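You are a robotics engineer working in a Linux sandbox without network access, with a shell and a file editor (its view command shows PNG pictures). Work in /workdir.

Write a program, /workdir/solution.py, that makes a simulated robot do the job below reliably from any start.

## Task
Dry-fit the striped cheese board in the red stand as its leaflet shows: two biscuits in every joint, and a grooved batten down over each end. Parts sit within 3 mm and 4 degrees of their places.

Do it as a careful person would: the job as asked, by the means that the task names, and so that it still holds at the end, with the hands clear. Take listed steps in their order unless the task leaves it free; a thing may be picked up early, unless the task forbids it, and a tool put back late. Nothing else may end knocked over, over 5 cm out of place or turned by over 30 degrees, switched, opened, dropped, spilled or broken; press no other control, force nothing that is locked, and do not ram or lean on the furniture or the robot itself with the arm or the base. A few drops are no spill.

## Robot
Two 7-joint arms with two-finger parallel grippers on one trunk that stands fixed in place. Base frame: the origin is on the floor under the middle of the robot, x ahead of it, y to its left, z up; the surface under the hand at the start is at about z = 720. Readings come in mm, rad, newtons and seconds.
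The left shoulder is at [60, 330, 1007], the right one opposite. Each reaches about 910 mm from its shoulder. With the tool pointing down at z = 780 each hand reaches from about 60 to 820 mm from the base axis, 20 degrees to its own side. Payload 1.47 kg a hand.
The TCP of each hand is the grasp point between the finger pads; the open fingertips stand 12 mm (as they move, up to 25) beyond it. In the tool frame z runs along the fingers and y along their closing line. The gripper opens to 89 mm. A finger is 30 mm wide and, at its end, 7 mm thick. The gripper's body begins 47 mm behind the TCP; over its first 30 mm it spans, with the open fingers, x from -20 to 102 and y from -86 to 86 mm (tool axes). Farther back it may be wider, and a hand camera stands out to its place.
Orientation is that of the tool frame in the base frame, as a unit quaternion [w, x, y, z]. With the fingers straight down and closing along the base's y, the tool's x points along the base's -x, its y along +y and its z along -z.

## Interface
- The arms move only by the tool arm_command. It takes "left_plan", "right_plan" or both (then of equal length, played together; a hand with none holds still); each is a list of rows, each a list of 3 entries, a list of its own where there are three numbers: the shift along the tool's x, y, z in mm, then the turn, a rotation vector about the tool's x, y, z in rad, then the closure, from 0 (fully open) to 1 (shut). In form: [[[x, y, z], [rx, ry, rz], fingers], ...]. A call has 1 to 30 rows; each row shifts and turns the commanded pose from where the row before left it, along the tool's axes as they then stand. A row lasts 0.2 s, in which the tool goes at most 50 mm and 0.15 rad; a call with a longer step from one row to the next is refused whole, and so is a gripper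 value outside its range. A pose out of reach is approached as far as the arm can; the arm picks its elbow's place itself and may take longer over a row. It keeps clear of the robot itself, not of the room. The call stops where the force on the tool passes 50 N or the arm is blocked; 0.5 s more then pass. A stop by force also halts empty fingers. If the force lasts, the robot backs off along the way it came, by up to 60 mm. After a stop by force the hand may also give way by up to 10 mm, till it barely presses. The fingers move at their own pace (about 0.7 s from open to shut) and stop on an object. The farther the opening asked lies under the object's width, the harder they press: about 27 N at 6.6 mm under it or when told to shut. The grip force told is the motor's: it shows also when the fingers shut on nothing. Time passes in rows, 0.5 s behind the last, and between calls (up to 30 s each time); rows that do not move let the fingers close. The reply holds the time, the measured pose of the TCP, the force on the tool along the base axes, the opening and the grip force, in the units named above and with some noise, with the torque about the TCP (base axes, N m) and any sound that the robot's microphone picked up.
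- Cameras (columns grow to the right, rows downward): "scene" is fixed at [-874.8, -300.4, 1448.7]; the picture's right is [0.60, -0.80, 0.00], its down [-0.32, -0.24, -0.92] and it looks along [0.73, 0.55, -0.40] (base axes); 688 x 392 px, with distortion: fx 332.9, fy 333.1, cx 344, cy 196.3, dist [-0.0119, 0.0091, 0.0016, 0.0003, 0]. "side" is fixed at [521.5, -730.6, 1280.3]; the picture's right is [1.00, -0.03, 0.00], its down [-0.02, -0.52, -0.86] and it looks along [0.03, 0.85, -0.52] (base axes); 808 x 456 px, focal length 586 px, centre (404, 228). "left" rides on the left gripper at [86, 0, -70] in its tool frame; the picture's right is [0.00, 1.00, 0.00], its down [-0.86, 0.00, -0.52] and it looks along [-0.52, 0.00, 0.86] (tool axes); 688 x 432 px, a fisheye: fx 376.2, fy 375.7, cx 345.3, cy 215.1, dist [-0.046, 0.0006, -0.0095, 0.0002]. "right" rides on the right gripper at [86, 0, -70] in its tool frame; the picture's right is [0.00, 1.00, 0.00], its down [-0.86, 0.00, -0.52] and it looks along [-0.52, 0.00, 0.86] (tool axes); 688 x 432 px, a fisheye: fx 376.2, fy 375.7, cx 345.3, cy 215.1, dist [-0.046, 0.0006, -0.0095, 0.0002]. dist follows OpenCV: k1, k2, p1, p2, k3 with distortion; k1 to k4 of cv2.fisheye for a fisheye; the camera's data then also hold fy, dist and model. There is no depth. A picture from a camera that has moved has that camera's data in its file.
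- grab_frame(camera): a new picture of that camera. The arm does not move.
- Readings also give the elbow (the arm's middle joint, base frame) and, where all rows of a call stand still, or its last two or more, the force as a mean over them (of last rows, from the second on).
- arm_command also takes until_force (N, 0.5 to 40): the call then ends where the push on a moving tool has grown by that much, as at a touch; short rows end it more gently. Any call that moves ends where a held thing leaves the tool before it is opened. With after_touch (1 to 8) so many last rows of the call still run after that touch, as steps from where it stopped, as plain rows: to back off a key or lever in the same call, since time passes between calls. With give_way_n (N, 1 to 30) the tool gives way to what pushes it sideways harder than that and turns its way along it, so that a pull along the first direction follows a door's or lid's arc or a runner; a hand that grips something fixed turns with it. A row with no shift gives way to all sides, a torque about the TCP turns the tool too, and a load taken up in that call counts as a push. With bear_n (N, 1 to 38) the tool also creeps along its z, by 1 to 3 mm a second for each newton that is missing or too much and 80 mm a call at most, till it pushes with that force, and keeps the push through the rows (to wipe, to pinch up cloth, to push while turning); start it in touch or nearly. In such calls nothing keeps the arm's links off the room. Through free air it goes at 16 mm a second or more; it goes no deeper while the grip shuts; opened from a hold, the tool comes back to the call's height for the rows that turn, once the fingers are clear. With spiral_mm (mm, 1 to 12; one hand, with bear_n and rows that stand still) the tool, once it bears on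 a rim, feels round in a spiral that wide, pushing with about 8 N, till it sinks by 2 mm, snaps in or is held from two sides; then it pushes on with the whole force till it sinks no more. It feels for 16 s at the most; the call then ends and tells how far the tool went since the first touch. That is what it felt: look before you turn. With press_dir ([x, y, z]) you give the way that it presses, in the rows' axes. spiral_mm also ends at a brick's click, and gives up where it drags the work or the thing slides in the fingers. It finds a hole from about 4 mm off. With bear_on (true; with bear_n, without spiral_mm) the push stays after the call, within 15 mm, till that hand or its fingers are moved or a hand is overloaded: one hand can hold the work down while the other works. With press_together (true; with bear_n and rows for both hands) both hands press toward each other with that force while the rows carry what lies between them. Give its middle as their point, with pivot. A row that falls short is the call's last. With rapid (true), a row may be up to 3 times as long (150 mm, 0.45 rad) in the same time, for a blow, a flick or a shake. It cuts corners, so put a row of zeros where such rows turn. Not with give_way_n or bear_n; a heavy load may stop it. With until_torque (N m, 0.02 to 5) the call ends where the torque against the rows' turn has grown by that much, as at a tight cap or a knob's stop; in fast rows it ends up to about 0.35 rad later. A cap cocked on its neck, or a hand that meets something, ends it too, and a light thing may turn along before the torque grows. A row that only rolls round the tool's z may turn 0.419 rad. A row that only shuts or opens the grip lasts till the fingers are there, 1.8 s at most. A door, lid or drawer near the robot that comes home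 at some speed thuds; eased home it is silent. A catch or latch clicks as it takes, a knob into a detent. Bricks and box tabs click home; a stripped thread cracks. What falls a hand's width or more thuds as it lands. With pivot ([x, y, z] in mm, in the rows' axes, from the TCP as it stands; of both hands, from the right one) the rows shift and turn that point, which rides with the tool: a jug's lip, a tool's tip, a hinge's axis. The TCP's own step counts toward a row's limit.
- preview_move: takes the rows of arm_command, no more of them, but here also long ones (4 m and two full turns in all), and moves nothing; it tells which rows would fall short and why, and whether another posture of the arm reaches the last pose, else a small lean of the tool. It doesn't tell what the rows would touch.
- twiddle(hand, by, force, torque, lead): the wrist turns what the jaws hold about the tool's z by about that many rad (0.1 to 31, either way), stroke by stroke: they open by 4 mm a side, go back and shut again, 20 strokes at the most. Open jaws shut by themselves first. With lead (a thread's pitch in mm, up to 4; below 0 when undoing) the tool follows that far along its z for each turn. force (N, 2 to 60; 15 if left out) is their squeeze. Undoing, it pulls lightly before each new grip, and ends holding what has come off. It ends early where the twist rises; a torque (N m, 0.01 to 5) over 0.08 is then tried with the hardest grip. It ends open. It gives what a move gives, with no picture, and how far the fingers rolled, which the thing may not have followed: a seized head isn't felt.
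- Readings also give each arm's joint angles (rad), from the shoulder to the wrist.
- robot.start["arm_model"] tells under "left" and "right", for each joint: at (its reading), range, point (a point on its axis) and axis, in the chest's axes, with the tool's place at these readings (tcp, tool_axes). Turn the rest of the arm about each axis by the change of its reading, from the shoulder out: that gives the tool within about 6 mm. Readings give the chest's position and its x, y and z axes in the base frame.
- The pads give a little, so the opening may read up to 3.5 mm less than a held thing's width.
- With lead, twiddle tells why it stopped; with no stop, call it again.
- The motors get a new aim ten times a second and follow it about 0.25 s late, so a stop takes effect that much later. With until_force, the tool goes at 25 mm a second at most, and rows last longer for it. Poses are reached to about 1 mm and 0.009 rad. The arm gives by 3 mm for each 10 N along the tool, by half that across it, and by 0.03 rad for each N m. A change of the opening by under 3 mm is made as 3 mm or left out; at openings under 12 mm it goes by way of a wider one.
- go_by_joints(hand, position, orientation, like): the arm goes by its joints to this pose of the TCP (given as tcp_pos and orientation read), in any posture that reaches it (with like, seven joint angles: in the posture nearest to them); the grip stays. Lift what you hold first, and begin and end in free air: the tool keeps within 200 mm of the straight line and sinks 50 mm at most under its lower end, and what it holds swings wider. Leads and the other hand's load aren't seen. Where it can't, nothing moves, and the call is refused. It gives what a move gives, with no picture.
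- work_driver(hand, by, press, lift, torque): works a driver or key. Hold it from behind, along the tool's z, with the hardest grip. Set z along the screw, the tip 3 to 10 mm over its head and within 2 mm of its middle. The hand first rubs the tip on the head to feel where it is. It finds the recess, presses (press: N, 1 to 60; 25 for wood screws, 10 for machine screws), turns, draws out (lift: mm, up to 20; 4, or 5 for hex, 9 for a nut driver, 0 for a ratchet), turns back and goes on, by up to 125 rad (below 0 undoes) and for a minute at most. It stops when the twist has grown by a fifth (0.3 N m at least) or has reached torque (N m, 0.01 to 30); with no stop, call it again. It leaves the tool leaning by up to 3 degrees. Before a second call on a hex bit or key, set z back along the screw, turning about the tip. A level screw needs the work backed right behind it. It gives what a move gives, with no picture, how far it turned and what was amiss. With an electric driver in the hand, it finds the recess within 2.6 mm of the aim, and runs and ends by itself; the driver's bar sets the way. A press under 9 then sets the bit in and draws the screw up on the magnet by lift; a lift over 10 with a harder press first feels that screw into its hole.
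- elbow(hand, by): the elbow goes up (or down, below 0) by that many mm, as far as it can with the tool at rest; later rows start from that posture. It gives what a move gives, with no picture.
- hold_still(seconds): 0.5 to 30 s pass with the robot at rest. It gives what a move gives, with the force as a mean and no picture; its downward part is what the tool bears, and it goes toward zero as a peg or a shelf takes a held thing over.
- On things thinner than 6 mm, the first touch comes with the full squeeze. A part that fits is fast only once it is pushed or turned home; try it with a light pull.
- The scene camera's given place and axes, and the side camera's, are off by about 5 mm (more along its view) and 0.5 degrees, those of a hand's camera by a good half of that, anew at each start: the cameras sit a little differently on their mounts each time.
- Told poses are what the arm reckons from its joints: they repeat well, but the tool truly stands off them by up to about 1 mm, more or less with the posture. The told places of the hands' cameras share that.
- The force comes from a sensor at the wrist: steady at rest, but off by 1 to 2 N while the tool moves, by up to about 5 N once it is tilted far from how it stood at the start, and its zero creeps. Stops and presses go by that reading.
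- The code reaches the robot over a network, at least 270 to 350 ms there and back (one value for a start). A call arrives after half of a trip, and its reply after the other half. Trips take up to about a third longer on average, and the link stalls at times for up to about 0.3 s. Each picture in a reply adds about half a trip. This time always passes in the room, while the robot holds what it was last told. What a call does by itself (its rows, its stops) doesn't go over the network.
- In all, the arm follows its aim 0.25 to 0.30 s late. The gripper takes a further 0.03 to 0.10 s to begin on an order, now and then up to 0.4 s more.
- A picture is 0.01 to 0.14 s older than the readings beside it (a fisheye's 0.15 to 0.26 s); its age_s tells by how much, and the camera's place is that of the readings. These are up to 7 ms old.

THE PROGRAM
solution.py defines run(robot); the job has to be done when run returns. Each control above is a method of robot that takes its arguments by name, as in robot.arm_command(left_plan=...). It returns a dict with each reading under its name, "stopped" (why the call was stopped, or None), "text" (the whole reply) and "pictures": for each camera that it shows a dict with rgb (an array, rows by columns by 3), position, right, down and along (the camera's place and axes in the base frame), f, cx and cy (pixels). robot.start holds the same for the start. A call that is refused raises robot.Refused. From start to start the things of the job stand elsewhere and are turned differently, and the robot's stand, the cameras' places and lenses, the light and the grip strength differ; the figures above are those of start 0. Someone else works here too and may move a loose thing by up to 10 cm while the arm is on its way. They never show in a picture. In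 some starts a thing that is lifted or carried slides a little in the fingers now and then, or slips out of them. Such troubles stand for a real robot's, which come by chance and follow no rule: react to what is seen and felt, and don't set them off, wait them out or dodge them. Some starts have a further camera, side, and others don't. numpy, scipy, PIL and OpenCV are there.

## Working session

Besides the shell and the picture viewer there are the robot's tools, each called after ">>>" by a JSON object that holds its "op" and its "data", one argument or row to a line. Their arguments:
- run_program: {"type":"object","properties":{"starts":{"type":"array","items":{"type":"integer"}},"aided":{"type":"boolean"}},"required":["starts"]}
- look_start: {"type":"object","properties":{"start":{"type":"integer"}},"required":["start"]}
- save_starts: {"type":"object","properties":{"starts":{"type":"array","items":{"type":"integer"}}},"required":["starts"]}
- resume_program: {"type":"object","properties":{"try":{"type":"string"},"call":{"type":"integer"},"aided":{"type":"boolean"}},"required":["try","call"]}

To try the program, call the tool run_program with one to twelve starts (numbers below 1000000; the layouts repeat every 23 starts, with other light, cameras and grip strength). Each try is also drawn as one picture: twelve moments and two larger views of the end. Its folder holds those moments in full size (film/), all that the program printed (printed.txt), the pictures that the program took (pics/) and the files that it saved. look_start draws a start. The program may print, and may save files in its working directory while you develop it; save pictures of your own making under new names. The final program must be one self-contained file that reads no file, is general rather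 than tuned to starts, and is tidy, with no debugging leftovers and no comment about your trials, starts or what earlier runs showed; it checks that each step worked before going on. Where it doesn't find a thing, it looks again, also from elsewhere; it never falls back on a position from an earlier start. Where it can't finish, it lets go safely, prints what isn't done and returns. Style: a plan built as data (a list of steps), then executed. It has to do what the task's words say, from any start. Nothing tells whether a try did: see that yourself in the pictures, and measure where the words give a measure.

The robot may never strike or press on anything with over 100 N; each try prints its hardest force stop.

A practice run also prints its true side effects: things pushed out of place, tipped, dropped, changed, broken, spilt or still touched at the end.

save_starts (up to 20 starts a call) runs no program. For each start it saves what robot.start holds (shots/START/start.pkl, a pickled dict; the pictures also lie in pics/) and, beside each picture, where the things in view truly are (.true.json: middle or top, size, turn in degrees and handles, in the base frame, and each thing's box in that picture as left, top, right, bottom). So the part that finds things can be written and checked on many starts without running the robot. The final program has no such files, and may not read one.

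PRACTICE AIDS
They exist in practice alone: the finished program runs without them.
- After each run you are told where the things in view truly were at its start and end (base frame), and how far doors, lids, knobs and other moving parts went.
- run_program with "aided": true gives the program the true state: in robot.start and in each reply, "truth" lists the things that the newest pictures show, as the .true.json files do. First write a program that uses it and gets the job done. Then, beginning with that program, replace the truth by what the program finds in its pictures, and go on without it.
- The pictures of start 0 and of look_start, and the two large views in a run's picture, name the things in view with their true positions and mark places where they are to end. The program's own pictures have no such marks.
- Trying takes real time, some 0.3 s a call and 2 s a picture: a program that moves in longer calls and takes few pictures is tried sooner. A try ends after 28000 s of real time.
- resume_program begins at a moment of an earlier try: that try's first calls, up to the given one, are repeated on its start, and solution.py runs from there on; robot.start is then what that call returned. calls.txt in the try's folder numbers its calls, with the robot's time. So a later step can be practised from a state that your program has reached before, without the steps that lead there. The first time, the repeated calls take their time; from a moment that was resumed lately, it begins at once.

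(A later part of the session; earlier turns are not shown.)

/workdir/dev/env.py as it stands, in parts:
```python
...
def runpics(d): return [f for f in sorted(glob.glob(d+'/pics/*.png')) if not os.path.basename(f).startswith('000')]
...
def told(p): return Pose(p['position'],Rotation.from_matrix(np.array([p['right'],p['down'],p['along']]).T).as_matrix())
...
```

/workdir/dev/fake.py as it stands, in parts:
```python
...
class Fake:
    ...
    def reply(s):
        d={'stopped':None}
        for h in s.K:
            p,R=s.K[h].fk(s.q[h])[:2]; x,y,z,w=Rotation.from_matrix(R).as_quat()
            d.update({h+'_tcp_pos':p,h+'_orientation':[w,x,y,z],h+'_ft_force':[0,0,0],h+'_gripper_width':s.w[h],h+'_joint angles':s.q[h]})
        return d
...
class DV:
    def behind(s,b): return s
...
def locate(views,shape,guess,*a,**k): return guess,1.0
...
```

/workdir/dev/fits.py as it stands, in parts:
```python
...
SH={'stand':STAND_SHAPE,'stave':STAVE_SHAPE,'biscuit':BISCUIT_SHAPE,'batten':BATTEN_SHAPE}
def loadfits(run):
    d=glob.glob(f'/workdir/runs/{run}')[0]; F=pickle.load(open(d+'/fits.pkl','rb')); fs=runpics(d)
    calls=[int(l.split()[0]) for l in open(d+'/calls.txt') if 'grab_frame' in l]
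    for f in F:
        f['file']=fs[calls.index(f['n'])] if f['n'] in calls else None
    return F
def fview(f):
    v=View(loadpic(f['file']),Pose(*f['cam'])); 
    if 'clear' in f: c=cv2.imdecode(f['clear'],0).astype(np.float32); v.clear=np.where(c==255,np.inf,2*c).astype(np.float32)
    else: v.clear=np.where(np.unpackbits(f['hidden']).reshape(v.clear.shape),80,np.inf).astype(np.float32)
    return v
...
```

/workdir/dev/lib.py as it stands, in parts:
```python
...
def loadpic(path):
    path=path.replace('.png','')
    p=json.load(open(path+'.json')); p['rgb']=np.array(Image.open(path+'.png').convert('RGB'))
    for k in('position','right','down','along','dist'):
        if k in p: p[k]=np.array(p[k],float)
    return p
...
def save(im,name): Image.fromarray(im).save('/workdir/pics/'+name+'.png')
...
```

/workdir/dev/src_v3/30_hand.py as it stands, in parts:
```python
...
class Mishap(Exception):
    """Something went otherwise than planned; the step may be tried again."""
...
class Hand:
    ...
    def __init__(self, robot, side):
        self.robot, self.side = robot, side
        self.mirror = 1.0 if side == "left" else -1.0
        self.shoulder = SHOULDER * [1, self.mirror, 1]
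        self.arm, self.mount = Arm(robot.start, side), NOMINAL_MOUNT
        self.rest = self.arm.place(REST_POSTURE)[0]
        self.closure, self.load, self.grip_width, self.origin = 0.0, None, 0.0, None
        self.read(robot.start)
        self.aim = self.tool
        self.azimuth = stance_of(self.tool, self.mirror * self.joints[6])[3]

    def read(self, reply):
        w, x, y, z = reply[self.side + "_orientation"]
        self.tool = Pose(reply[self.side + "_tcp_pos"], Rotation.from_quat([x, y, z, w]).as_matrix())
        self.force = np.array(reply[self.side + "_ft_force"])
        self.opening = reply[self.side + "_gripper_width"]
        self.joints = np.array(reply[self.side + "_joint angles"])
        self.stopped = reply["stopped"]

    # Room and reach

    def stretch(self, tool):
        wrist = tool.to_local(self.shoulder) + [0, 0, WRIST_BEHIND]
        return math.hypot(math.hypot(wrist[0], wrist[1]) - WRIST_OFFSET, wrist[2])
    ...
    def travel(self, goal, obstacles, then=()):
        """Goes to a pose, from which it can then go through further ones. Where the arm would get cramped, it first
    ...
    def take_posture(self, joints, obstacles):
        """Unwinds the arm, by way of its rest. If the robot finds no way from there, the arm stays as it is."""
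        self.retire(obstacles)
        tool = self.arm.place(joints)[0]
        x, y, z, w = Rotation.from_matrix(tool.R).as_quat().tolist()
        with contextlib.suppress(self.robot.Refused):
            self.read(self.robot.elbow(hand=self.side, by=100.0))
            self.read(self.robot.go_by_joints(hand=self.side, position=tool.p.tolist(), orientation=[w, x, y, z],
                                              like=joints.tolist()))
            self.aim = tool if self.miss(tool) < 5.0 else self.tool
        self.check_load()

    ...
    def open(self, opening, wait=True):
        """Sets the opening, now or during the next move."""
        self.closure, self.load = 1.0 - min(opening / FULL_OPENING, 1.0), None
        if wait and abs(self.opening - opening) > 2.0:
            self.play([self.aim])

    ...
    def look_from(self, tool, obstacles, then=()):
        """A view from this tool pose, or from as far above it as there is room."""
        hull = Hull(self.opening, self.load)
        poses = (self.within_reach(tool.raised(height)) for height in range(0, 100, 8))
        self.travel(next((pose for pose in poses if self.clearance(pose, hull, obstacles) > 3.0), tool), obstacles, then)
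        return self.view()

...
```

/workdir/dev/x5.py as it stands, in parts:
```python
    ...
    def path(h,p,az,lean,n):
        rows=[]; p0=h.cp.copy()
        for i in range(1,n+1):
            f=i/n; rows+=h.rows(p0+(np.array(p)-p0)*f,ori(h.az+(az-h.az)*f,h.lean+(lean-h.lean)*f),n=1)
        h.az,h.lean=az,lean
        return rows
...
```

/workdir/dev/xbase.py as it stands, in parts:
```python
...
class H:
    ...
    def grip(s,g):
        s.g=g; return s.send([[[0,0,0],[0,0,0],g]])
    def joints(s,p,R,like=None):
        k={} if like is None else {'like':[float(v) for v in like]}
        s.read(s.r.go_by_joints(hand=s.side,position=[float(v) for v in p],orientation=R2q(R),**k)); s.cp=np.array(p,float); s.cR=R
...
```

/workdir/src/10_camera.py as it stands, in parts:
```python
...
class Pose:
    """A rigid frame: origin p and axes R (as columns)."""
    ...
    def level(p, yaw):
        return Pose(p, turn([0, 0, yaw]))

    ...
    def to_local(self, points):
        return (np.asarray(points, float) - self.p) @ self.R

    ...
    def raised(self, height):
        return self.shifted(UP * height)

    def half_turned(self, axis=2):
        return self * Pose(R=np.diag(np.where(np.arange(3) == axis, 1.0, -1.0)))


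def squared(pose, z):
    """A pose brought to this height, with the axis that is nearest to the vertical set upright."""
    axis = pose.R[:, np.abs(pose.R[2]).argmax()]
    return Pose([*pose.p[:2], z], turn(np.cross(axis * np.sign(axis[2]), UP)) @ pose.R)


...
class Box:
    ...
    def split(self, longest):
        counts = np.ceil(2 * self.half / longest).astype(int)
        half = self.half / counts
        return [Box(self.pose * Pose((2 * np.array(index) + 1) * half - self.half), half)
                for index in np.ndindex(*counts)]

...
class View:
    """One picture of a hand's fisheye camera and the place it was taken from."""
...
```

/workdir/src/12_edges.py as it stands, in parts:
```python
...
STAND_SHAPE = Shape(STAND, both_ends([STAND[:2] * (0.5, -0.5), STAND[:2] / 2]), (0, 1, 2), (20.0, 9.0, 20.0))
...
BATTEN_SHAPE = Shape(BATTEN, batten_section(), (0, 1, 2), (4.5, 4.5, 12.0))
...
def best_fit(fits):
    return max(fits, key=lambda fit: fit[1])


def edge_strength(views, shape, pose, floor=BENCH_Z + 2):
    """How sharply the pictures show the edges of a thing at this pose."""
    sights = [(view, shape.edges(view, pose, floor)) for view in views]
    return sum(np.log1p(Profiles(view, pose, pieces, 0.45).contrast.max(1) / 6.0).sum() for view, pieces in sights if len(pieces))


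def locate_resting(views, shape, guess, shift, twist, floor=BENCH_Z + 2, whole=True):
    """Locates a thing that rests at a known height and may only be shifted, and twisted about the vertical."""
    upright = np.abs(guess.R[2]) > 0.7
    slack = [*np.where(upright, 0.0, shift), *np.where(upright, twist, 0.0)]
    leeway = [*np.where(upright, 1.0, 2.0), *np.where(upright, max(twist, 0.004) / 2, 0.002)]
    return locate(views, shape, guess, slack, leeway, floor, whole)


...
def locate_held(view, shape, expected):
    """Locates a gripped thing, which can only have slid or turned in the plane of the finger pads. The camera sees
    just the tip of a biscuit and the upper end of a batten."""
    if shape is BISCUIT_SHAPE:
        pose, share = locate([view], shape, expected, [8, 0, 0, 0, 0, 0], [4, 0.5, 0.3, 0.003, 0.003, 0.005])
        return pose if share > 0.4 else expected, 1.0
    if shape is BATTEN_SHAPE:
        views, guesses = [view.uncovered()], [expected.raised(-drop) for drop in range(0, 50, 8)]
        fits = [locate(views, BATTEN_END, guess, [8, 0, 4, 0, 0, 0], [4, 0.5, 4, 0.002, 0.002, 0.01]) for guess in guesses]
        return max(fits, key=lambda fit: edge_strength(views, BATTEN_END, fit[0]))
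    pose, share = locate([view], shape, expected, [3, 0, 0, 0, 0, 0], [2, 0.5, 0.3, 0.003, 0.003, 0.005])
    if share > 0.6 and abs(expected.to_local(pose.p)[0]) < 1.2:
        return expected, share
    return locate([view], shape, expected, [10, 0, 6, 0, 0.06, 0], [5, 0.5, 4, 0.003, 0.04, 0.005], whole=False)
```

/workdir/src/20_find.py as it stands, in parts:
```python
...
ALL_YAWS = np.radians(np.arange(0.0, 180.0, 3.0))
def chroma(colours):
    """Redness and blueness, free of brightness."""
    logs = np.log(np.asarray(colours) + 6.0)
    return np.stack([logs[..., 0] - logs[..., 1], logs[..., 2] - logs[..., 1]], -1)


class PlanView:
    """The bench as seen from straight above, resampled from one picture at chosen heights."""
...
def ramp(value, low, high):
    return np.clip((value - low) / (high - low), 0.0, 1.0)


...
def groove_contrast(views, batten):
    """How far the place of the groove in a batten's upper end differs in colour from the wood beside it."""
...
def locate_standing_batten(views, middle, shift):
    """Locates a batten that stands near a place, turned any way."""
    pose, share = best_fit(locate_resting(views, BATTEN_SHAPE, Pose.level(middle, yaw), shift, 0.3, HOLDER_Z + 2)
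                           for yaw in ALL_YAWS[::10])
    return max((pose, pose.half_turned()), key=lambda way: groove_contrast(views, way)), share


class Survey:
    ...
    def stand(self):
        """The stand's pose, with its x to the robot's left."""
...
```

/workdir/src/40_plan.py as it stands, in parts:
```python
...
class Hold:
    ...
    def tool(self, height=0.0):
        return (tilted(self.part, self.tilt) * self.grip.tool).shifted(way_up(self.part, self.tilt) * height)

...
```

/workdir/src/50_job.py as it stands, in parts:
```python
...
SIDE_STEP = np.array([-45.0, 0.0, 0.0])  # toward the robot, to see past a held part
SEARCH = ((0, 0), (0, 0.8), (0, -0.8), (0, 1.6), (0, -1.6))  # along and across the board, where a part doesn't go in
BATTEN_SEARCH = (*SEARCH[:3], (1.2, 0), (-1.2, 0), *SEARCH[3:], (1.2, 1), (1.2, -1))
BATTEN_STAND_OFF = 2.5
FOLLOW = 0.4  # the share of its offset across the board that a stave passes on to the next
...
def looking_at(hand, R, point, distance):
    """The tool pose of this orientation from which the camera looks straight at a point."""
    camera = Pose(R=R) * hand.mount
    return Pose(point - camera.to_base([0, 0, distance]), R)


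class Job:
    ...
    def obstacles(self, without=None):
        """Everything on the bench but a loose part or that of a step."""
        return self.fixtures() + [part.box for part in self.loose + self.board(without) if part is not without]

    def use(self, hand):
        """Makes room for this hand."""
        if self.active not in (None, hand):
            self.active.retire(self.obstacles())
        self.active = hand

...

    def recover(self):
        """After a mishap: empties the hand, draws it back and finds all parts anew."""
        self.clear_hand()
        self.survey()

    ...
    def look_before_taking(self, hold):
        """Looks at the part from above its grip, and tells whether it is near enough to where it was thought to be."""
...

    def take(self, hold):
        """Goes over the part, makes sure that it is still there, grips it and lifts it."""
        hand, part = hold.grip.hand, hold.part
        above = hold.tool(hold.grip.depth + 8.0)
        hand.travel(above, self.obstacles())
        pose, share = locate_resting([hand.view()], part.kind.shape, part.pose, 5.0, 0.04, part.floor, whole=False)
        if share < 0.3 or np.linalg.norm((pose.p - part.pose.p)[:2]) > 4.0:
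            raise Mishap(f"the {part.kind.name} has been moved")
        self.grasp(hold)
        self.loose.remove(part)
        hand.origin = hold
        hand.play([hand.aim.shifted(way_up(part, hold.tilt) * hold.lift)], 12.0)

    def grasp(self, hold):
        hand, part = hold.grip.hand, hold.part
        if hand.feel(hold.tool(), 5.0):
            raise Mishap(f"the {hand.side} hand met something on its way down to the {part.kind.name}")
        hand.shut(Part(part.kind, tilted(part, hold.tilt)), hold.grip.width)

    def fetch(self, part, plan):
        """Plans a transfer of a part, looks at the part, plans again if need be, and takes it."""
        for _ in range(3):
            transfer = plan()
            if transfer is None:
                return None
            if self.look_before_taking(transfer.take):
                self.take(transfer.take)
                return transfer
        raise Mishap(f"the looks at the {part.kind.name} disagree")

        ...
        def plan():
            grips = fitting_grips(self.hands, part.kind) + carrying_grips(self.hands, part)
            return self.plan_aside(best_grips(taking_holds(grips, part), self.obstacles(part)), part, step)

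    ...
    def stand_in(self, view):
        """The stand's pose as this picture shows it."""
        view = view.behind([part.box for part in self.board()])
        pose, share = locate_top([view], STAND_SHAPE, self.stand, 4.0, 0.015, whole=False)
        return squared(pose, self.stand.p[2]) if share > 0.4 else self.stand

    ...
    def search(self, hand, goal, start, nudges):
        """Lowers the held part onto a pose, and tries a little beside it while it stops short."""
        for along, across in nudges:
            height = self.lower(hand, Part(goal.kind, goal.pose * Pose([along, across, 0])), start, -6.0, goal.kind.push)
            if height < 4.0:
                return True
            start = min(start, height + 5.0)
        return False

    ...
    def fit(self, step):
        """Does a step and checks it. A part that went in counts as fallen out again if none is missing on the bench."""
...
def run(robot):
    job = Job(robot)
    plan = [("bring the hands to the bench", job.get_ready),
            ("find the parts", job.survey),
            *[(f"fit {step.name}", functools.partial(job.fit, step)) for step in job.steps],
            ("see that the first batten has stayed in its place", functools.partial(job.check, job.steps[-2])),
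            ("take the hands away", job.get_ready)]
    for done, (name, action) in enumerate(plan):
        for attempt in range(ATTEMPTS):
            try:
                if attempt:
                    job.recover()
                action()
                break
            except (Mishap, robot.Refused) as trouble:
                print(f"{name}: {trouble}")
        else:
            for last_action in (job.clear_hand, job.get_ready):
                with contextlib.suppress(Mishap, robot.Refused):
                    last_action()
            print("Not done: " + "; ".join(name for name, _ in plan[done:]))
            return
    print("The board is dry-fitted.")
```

View /workdir/pics/a.png

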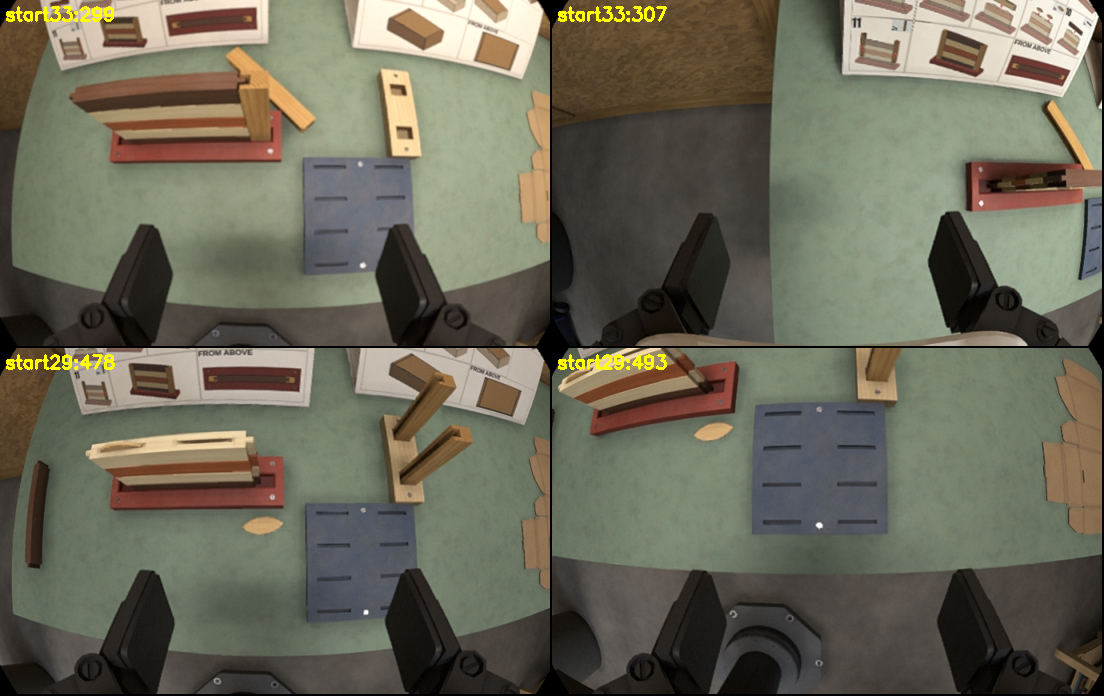

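```bash
cd /workdir && cp -r src dev/src_v4 && cat > dev/t24.py <<'EOF'
__name__='x'
exec(open('/workdir/dev/fits.py').read())
from collections import defaultdict
R=defaultdict(list)
for d in sorted(glob.glob('/workdir/runs/016_*')):
    run=os.path.basename(d); F=loadfits(run); zs=defaultdict(list)
    for f in F:
        sl=np.array(f['slack'])
        if f['shape']!='stand' and abs(sl[0]-5)<1e-6 and abs(sl[5]-0.04)<1e-6:
            v=fview(f); p,q=locate([v],SH[f['shape']],Pose(*f['guess']),f['slack'],f['leeway'],f['floor'],True)
            R[f['shape']].append((round(q,2),round(f['q'],2),run[-2:],f['n']))
        if f['shape']=='stand' and f['q']>0.7: zs['left' if 'left' in f['file'] else 'right'].append(f['pose'][0][2]-730)
    print(run,{k:(round(np.mean(v),1),round(np.std(v),1),len(v)) for k,v in zs.items()})
for k,v in R.items(): print(k,len(v),[(float(a),float(b),c,d) for a,b,c,d in sorted(v)[:14]])
EOF
python3 dev/t24.py; grep -h "lower ->" runs/016_*/log.txt | awk '{v=int($NF+100.5)-100; c[v]++} END{for(k in c) print k": "c[k]}' | sort -n | tr '\n' ' '
```

```text
016_start12 {'left': (np.float64(-0.3), np.float64(0.3), 8), 'right': (np.float64(0.2), np.float64(0.3), 3)}
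016_start16 {'left': (np.float64(-0.1), np.float64(0.4), 10), 'right': (np.float64(-0.2), np.float64(0.1), 3)}
016_start22 {'left': (np.float64(-0.1), np.float64(0.5), 8), 'right': (np.float64(1.0), np.float64(0.5), 5)}
016_start24 {'left': (np.float64(0.1), np.float64(0.1), 6), 'right': (np.float64(-0.4), np.float64(0.3), 5)}
016_start25 {'left': (np.float64(-0.0), np.float64(0.5), 8), 'right': (np.float64(-0.2), np.float64(0.5), 3)}
016_start27 {'left': (np.float64(0.9), np.float64(0.6), 9), 'right': (np.float64(0.3), np.float64(0.5), 5)}
016_start29 {'left': (np.float64(1.6), np.float64(1.0), 12)}
016_start30 {'left': (np.float64(-0.1), np.float64(0.3), 10), 'right': (np.float64(0.2), np.float64(0.0), 3)}
016_start33 {'left': (np.float64(-0.2), np.float64(0.4), 4), 'right': (np.float64(0.3), np.float64(0.5), 4)}
016_start41 {'left': (np.float64(0.4), np.float64(0.4), 8), 'right': (np.float64(0.5), np.float64(0.5), 3)}
016_start42 {'left': (np.float64(-0.2), np.float64(0.2), 7), 'right': (np.float64(0.2), np.float64(0.4), 3)}
016_start49 {'right': (np.float64(-0.2), np.float64(0.3), 7), 'left': (np.float64(0.2), np.float64(0.4), 6)}
stave 68 [(0.0, 0.41, '25', 176), (0.33, 0.39, '27', 231), (0.33, 0.62, '24', 70), (0.43, 0.43, '22', 90), (0.55, 0.55, '24', 16), (0.67, 0.67, '12', 16), (0.67, 0.67, '12', 184), (0.67, 0.67, '12', 239), (0.67, 0.67, '16', 136), (0.67, 0.67, '16', 189), (0.67, 0.67, '22', 265), (0.67, 0.67, '24', 90), (0.67, 0.67, '24', 211), (0.67, 0.67, '24', 277)]
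biscuit 96 [(0.5, 0.5, '12', 87), (0.5, 0.5, '12', 168), (0.5, 0.5, '16', 48), (0.5, 0.5, '16', 101), (0.5, 0.5, '16', 153), (0.5, 0.5, '16', 205), (0.5, 0.5, '22', 55), (0.5, 0.5, '22', 72), (0.5, 0.5, '22', 126), (0.5, 0.5, '22', 146), (0.5, 0.5, '22', 178), (0.5, 0.5, '24', 33), (0.5, 0.5, '24', 54), (0.5, 0.5, '25', 103)]
batten 36 [(0.43, 0.43, '42', 274), (0.43, 0.43, '42', 309), (0.46, 0.46, '25', 287), (0.5, 0.5, '16', 281), (0.5, 0.5, '22', 317), (0.53, 0.53, '33', 289), (0.53, 0.53, '41', 276), (0.54, 0.54, '12', 316), (0.57, 0.57, '49', 252), (0.59, 0.59, '12', 279), (0.59, 0.59, '27', 342), (0.59, 0.59, '30', 269), (0.62, 0.62, '24', 323), (0.64, 0.64, '22', 305)]
-2: 1 -1: 52 0: 112 1: 11 2: 5 3: 3 4: 2 5: 10 6: 9 7: 3 8: 1 9: 3 10: 5 11: 2 12: 1 13: 2 15: 13 16: 8 17: 5 18: 3 19: 2 168: 1 169: 2 170: 5 
```

```bash
cd /workdir && cat > dev/t25.py <<'EOF'
__name__='x'
exec(open('/workdir/dev/fits.py').read())
for d in sorted(glob.glob('/workdir/runs/016_*')):
    run=os.path.basename(d); F=loadfits(run); out=[]
    for f in F:
        sl=np.array(f['slack'])
        if f['shape']=='stave' and sl[0]==3 and sl[5]==0:
            v=fview(f); g=Pose(*f['guess'])
            p,q=locate([v],STAVE_SHAPE,g,[10,0.6,9,0,0,0],[5,0.5,3,0.003,0.003,0.005],whole=False)
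            e=g.to_local(p.p); dz=(p.p-g.p)[2]
            out.append('%d:(%.1f %.1f q%.2f)'%(f['n'],e[0],dz,q))
    print(run[-2:],*out)
EOF
python3 dev/t25.py; grep -A12 "295  " runs/016_start12/log.txt | cut -c1-200 | grep -v travel | head; grep -n "SURVEY" runs/016_start12/log.txt | tail -2 | cut -c1-200
```

```text
12 21:(-0.1 -0.7 q0.67) 74:(-0.1 0.0 q0.67) 139:(1.2 -0.1 q0.67) 189:(0.4 0.7 q0.67) 244:(-0.7 0.1 q0.67)
16 21:(1.1 -1.3 q0.67) 89:(-0.1 0.8 q0.67) 141:(-0.9 0.3 q1.00) 194:(-0.8 -0.9 q0.83) 246:(-0.4 1.1 q0.93)
22 21:(-0.6 -1.3 q0.67) 115:(0.5 0.1 q0.67) 166:(-0.7 2.0 q0.67) 217:(-0.7 1.5 q0.67) 270:(0.3 0.6 q1.00)
24 21:(-0.8 -0.9 q0.67) 95:(-0.0 0.5 q0.67) 144:(-0.3 0.5 q0.67) 216:(-0.3 0.6 q1.00) 284:(-0.9 1.3 q0.67)
25 21:(-0.2 -0.2 q0.67) 74:(-0.4 -0.2 q0.67) 129:(-0.3 0.7 q0.67) 202:(0.2 0.1 q0.67) 255:(0.5 0.9 q0.67)
27 21:(-0.4 -0.6 q0.67) 78:(0.5 1.4 q0.67) 131:(0.2 2.3 q0.67) 182:(-0.1 1.5 q0.67) 254:(-0.0 3.6 q0.92) 275:(-8.7 3.9 q0.50)
29 21:(1.9 -3.5 q0.67) 42:(1.4 -4.8 q0.67) 88:(-0.3 0.9 q0.86) 184:(-0.6 2.9 q0.83) 206:(1.1 -2.3 q0.93) 253:(0.2 3.0 q0.67) 276:(1.0 -3.2 q0.67) 322:(-2.9 3.3 q0.67) 389:(-0.3 3.0 q1.00) 440:(0.3 1.0 q0.83)
30 21:(-0.5 -1.1 q0.93) 72:(0.1 -0.4 q0.67) 124:(0.1 -0.3 q1.00) 173:(-0.2 -0.4 q0.83) 221:(-0.1 1.3 q0.83)
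33 32:(-0.0 1.4 q0.88) 85:(-0.5 0.6 q0.67) 138:(-0.5 -4.0 q0.67) 207:(-1.1 2.0 q0.67) 257:(-0.1 0.0 q1.00)
41 21:(0.5 -0.5 q0.83) 76:(0.9 1.8 q0.67) 129:(0.5 0.9 q1.00) 181:(0.7 1.0 q0.67) 235:(-0.2 0.8 q0.83)
42 21:(-0.2 0.1 q1.00) 95:(0.0 -0.4 q1.00) 146:(-0.5 0.8 q1.00) 203:(0.2 -0.1 q1.00) 261:(1.2 -1.2 q1.00)
49 23:(0.6 -1.4 q0.67) 74:(-0.2 0.7 q0.67) 121:(-0.0 1.1 q1.00) 186:(0.1 0.1 q0.83) 239:(-0.3 0.9 q1.00)
 295  549.3    ! arm_command {} stopped in row 6 (left hand): the held thing left the tool; the comman []
 295  549.3    MISHAP in play the batten has left the left hand
 295  549.3 RECOVER left [577.  147.2 932.9] az-81 pi1 le33 w 0.0
 307  569.7 SURVEY stand [724.6   0.6 730. ] 89.9 [('bat', [576.0, 56.0, 805.0], -14)]
 307  569.7 STEP left batten
 310  578.5       fit batten pic 310 d[4.3 2.3 0.3] r[   0.   -0. -239.] q0.44 
 310  578.5       fit batten pic 310 d[-1.7 -0.3  0.1] r[  0.   0. 425.] q0.25 
 310  578.5       fit batten pic 310 d[0.2 0.5 0.8] r[  0.  -0. 282.] q0.33 
 310  578.5       fit batten pic 310 d[0.4 0.4 0.8] r[   0.   -0. -241.] q0.33 
 310  578.5       fit batten pic 310 d[ 4.7 -1.9 -0.9] r[   0.   -0. -129.] q0.31 
359: 307  569.7 SURVEY stand [724.6   0.6 730. ] 89.9 [('bat', [576.0, 56.0, 805.0], -14)]
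394: 328  613.2 SURVEY stand [724.6   0.6 730. ] 89.9 [('bat', [576.0, 56.0, 805.0], -88)]
```

```bash
cd /workdir && sed -n 359,400p runs/016_start12/log.txt | cut -c1-120 | grep -v "travel left \[ 5[78]" | head -34; S=2 W=400 H=700 python3 dev/fits.py 016_start12 310 312
```

```text
 307  569.7 SURVEY stand [724.6   0.6 730. ] 89.9 [('bat', [576.0, 56.0, 805.0], -14)]
 307  569.7 STEP left batten
 309  578.5     travel left [529.9  66.7 944.2] az-14 pi0 le42 miss 1.2 q [-2.1  0.   2.6  2.4 -1.1  0.1  1.3]
 310  578.5       fit batten pic 310 d[4.3 2.3 0.3] r[   0.   -0. -239.] q0.44 
 310  578.5       fit batten pic 310 d[-1.7 -0.3  0.1] r[  0.   0. 425.] q0.25 
 310  578.5       fit batten pic 310 d[0.2 0.5 0.8] r[  0.  -0. 282.] q0.33 
 310  578.5       fit batten pic 310 d[0.4 0.4 0.8] r[   0.   -0. -241.] q0.33 
 310  578.5       fit batten pic 310 d[ 4.7 -1.9 -0.9] r[   0.   -0. -129.] q0.31 
 310  578.5       fit batten pic 310 d[ 4.3 -2.7 -2. ] r[  0.  -0. 267.] q0.56 
 310  578.5 ASIDE batten [573.6  60.5 805. ]
 311  585.2     travel left [579.2  89.2 956.7] az-105 pi0 le25 miss 1.1 q [-2.2 -0.5  2.3  1.7  0.8  1.3 -1.9]
 312  585.2       fit batten pic 312 d[ 1.4 -0.5 -0.6] r[  -0.   -0. -254.] q0.25 
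 312  585.2       fit batten pic 312 d[ 2.7 -6.  -0.2] r[ -0.   0. 234.] q0.25 
 312  585.2       fit batten pic 312 d[ 7.1 -2.4 -0.6] r[ -0.   0. 249.] q0.56 
 312  585.2       fit batten pic 312 d[ 5.  -5.4  0.5] r[  -0.   -0. -239.] q0.56 
 312  585.2       fit batten pic 312 d[ 5.9 -2.5  0. ] r[   0.   -0. -302.] q0.31 
 312  585.2       fit batten pic 312 d[-0.2  0.  -1.2] r[  0.   0. 265.] q0.44 
 313  590.8     travel left [550.9  72.4 956.2] az-16 pi0 le25 miss 1.2 q [-1.2 -0.3  1.7  2.2  0.3  0.5  0. ]
 314  590.8       fit batten pic 314 d[ 2.2 -6.   1.2] r[  -0.    0. -257.] q0.25 
 314  590.8       fit batten pic 314 d[ 1.4 -7.2  2. ] r[   0.   -0. -303.] q0.38 
 314  590.8       fit batten pic 314 d[-0.4  0.7 -0.2] r[  0.  -0. 264.] q0.56 
 314  590.8       fit batten pic 314 d[ 0.   0.9 -0.6] r[   0.   -0. -253.] q0.50 
 314  590.8       fit batten pic 314 d[-4.7  2.4  0.3] r[0. 0. 6.] q0.38 
 314  590.8       fit batten pic 314 d[ 3.8  5.3 -0.3] r[  0.  -0. 298.] q0.50 
 314  590.8   take batten [578.5  65.4 805. ] yaw 75.1 left tilt 0
 315  593.2     travel left [568.1  69.  927.5] az-15 pi0 le25 miss 1.5 q [-1.5 -0.3  2.   2.1  0.4  0.5 -0.1]
 316  593.2       fit batten pic 316 d[0.1 0.3 0. ] r[-0. -1. 11.] q0.54 
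 317  595.7    ! arm_command {'until_force': 5.0} stopped in row 6 (left hand): the force on the tool changed by as much
 317  595.7     feel True [ 0.5  0.5 16.1] f [-0.7  0.5  0.3] w 37.7
 317  595.7    MISHAP in take the left hand met something on its way down to the batten
 317  595.7 RECOVER left [569.   68.6 915.6] az-15 pi0 le25 w 37.7
 325  610.2     travel right [ 580.3 -349.7 1020.4] az0 pi0 le42 miss 1.1 q [-2.4  0.3  2.3  2.4 -0.7  0.2  0.5]
 327  613.2     travel right [ 581.3 -119.5 1019.5] az0 pi0 le42 miss 2.1 q [-2.3  0.1  2.7  2.2 -0.9  0.4  1.1]
 328  613.2 SURVEY stand [724.6   0.6 730. ] 89.9 [('bat', [576.0, 56.0, 805.0], -88)]
```

View /workdir/pics/a.png

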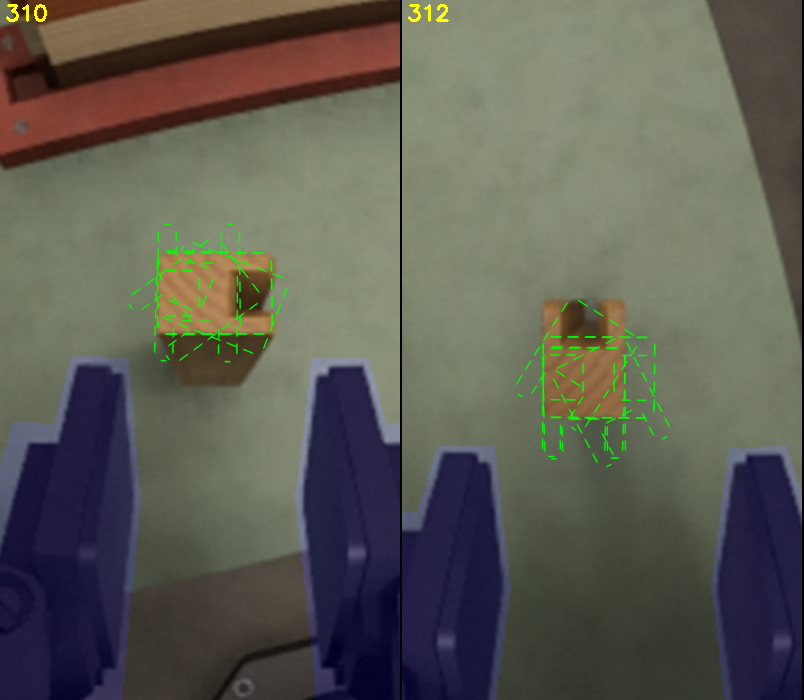

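```bash
cd /workdir && python3 - <<'EOF'
import re
def sub(f,a,b):
    s=open(f).read(); assert s.count(a)==1,(f,a,s.count(a)); open(f,'w').write(s.replace(a,b))
sub('src/20_find.py','''    pose, share = best_fit(locate_resting(views, BATTEN_SHAPE, Pose.level(middle, yaw), shift, 0.3, HOLDER_Z + 2)
                           for yaw in ALL_YAWS[::10])
    return max((pose, pose.half_turned()), key=lambda way: groove_contrast(views, way)), share
''','''    fits = [locate_resting(views, BATTEN_SHAPE, Pose.level(middle, yaw), shift, 0.3, HOLDER_Z + 2) for yaw in 2 * ALL_YAWS[::5]]
    pose, share = max(fits, key=lambda fit: edge_strength(views, BATTEN_SHAPE, fit[0], HOLDER_Z + 2))
    return max((pose, pose.half_turned()), key=lambda way: groove_contrast(views, way)), share
''')
sub('src/12_edges.py','''    pose, share = locate([view], shape, expected, [3, 0, 0, 0, 0, 0], [2, 0.5, 0.3, 0.003, 0.003, 0.005])
    if share > 0.6 and abs(expected.to_local(pose.p)[0]) < 1.2:
        return expected, share
    return locate([view], shape, expected, [10, 0, 6, 0, 0.06, 0], [5, 0.5, 4, 0.003, 0.04, 0.005], whole=False)
''','''    pose, share = locate([view], shape, expected, [10, 0.6, 9, 0, 0, 0], [5, 0.5, 3, 0.003, 0.003, 0.005], whole=False)
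    slid = abs(expected.to_local(pose.p)[0]) > 1.5 or expected.p[2] - pose.p[2] > 2.5
    return pose if slid else expected, share
''')
sub('src/12_edges.py','''"""Locates a gripped thing, which can only have slid or turned in the plane of the finger pads. The camera sees
    just the tip of a biscuit and the upper end of a batten."""''','''"""Locates a gripped thing, which can only have slid in the plane of the finger pads. The camera sees just the tip
    of a biscuit and the upper end of a batten."""''')
sub('src/30_hand.py','''        self.closure, self.load, self.grip_width, self.origin = 0.0, None, 0.0, None
''','''        self.closure, self.load, self.grip_width, self.origin = 0.0, None, 0.0, None
        self.height_error = 0.0  # of the readings
''')
sub('src/30_hand.py','''Rotation.from_quat([x, y, z, w]).as_matrix())
        self.force = np.array(reply[self.side + "_ft_force"])
''','''Rotation.from_quat([x, y, z, w]).as_matrix()).raised(-self.height_error)
        self.force = np.array(reply[self.side + "_ft_force"])
''')
sub('src/30_hand.py','''        self.stopped = reply["stopped"]
''','''        self.stopped = reply["stopped"]

    def allow_for(self, height_error):
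        self.height_error += height_error
        self.tool, self.aim = self.tool.raised(-height_error), self.aim.raised(-height_error)
''')
sub('src/30_hand.py','''position=tool.p.tolist(), orientation=[w, x, y, z],
                                              like=joints.tolist()))''','''position=tool.raised(self.height_error).p.tolist(),
                                              orientation=[w, x, y, z], like=joints.tolist()))''')
sub('src/50_job.py','''    def recover(self):''','''    def take_bearings(self, hand):
        """Looks closely at the stand, whose height is known, to learn how far the hand's readings are off in height."""
        self.use(hand)
        hand.open(STAVE[1], wait=False)
        R = orientation(-hand.mirror * math.pi / 2, 0, math.radians(38))
        view = hand.look_from(looking_at(hand, R, self.stand.p, 250.0), self.obstacles())
        pose, share = locate([view.behind([part.box for part in self.loose])], STAND_SHAPE, self.stand,
                             [8, 6, 5, 0, 0, 0.015], [3, 3, 3, 0.004, 0.004, 0.008], BENCH_Z + STAND[2] - 6.0)
        if share < 0.5:
            raise Mishap("the stand is not to be seen clearly")
        hand.allow_for(pose.p[2] - self.stand.p[2])
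        self.stand = squared(pose, self.stand.p[2])

    def recover(self):''')
sub('src/50_job.py','''    def take(self, hold):
        """Goes over the part, makes sure that it is still there, grips it and lifts it."""
        hand, part = hold.grip.hand, hold.part
        above = hold.tool(hold.grip.depth + 8.0)
        hand.travel(above, self.obstacles())
        pose, share = locate_resting([hand.view()], part.kind.shape, part.pose, 5.0, 0.04, part.floor, whole=False)
        if share < 0.3 or np.linalg.norm((pose.p - part.pose.p)[:2]) > 4.0:
            raise Mishap(f"the {part.kind.name} has been moved")
        self.grasp(hold)
''','''    def is_still_there(self, hold, strict):
        """Goes over the part and makes sure that nobody has moved it meanwhile."""
        hand, part = hold.grip.hand, hold.part
        hand.travel(hold.tool(hold.grip.depth + 8.0), self.obstacles())
        pose, share = locate_resting([hand.view()], part.kind.shape, part.pose, 5.0, 0.04, part.floor, whole=strict)
        return share > (0.42 if strict else 0.3) and np.linalg.norm((pose.p - part.pose.p)[:2]) < 4.0

    def take(self, hold):
        """Grips the part from above it and lifts it."""
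        hand, part = hold.grip.hand, hold.part
        self.grasp(hold)
''')
sub('src/50_job.py','''        for _ in range(3):
            transfer = plan()
            if transfer is None:
                return None
            if self.look_before_taking(transfer.take):
''','''        for looks in range(4):
            transfer = plan()
            if transfer is None:
                return None
            if self.look_before_taking(transfer.take) and self.is_still_there(transfer.take, strict=looks < 2):
''')
sub('src/50_job.py','''STAND_SHAPE, self.stand, 4.0, 0.015, whole=False)''','''STAND_SHAPE, self.stand, (7.0, 4.0, 0.0), 0.015, whole=False)''')
sub('src/50_job.py','''            if height < 4.0:''','''            if height < SEATED:''')
sub('src/50_job.py','''SEARCH = ((0, 0), (0, 0.8), (0, -0.8), (0, 1.6), (0, -1.6))  # along and across the board, where a part doesn't go in
BATTEN_SEARCH = (*SEARCH[:3], (1.2, 0), (-1.2, 0), *SEARCH[3:], (1.2, 1), (1.2, -1))
''','''SEARCH = [(0, across) for across in (0, 0.9, -0.9, 1.8, -1.8, 2.7, -2.7)]  # along and across the board
BATTEN_SEARCH = (*SEARCH[:3], (1.2, 0), (-1.2, 0), *SEARCH[3:5], (1.2, 1), (1.2, -1))
SEATED = 5.5  # a part that misses its joint stops twice as high
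''')
sub('src/50_job.py','''            ("find the parts", job.survey),
''','''            ("find the parts", job.survey),
            *[(f"take the {hand.side} hand's bearings", functools.partial(job.take_bearings, hand)) for hand in job.hands[::-1]],
''')
EOF
grep -n "put_back" -A8 src/50_job.py | grep -n search; cat > dev/t26.py <<'EOF'
__name__='x'
exec(open('/workdir/dev/fits.py').read())
for d in sorted(glob.glob('/workdir/runs/016_*')):
    run=os.path.basename(d); F=loadfits(run); out=[]; seen=set()
    for f in F:
        if f['shape']=='batten' and f['slack'][5]==0.3 and f['n'] not in seen:
            seen.add(f['n']); v=fview(f); t=time.time()
            p,q=locate_standing_batten([v],f['guess'][0],6.0)
            out.append('%d:(%.0f %.0f yaw %.0f q%.2f %.1fs)'%(f['n'],*p.p[:2],np.degrees(p.yaw),q,time.time()-t))
    print(run[-2:],*out)
EOF
python3 dev/t26.py
```

```text
17:223-            self.search(hand, hold.part, 26.0, SEARCH)
12 255:(730 -310 yaw 89 q1.00 0.7s) 277:(800 -310 yaw 90 q0.88 0.7s) 289:(570 -0 yaw -120 q0.75 0.7s) 310:(575 54 yaw -104 q0.56 0.7s) 312:(577 56 yaw -105 q1.00 0.7s) 314:(578 65 yaw 76 q0.50 0.7s) 331:(576 56 yaw -105 q0.88 0.7s) 333:(576 55 yaw -104 q0.88 0.7s)
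16 257:(730 -211 yaw 90 q1.00 0.9s) 279:(800 -211 yaw 89 q0.75 0.7s) 291:(570 31 yaw 61 q1.00 0.7s)
22 281:(729 -361 yaw 87 q0.94 0.8s) 303:(800 -361 yaw 90 q1.00 0.7s) 315:(568 -0 yaw -120 q0.75 0.7s)
24 295:(729 -359 yaw 90 q0.83 0.8s) 321:(799 -359 yaw 90 q0.94 0.7s) 334:(572 0 yaw -119 q0.69 0.7s)
25 264:(730 -211 yaw 90 q0.96 1.0s) 285:(799 -210 yaw 89 q0.88 0.8s) 297:(571 30 yaw 61 q1.00 0.7s)
27 300:(730 -211 yaw 90 q0.96 0.9s) 338:(800 -210 yaw 90 q1.00 0.7s) 340:(800 -210 yaw 90 q0.75 0.7s) 352:(571 31 yaw 61 q1.00 0.7s)
29
30 245:(730 -210 yaw 90 q1.00 1.0s) 267:(800 -210 yaw 90 q1.00 0.7s) 279:(570 39 yaw 61 q1.00 0.7s)
33 268:(730 -311 yaw 89 q1.00 0.8s) 287:(800 -311 yaw 90 q0.88 0.7s)
41 252:(730 -311 yaw 89 q0.88 0.8s) 274:(799 -310 yaw 90 q1.00 0.7s) 286:(571 -9 yaw -120 q0.75 0.8s)
42 272:(779 -310 yaw 90 q0.88 0.8s) 283:(611 -80 yaw 89 q1.00 1.2s) 305:(850 -310 yaw 90 q1.00 0.8s) 307:(849 -310 yaw 90 q0.88 0.7s) 319:(636 -3 yaw 30 q0.67 1.1s)
49 250:(729 -410 yaw 90 q0.50 0.7s) 261:(570 -61 yaw 90 q1.00 0.7s) 285:(799 -410 yaw 90 q1.00 0.7s) 300:(589 -41 yaw -120 q1.00 0.9s)
```

```bash
cd /workdir && cat > dev/t27.py <<'EOF'
__name__='x'
exec(open('/workdir/dev/fits.py').read())
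rows=[]
for grp in (('016_start33:299','016_start29:478'),('016_start16:6','016_start24:11'),('016_start25:6','016_start41:11')):
  ims=[]
  for a in grp:
    r,n=a.split(':'); d='/workdir/runs/'+r; fs=runpics(d)
    calls=[int(l.split()[0]) for l in open(d+'/calls.txt') if 'grab_frame' in l]
    p=loadpic(fs[calls.index(int(n))]); v=View(p,told(p)); pl_=PlanView(v)
    rgb=cv2.GaussianBlur(v.rgb,(0,0),0.7)
    s=chroma(rgb)-chroma(pl_.bench); R,B=s[...,0],s[...,1]; V=rgb.sum(-1)/pl_.bench.sum()
    w=ramp(R-B,0.1,0.25)*(1-MATERIALS['red'](R,B,V))
    im=v.rgb*(0.25+0.75*w[...,None]); im[...,2]+=60*(1-w)
    ims.append(np.clip(im,0,255).astype(np.uint8)[:340])
  rows.append(hst(ims))
save(vst(rows),'a')
EOF
python3 dev/t27.py
```

```text
(no output)
```

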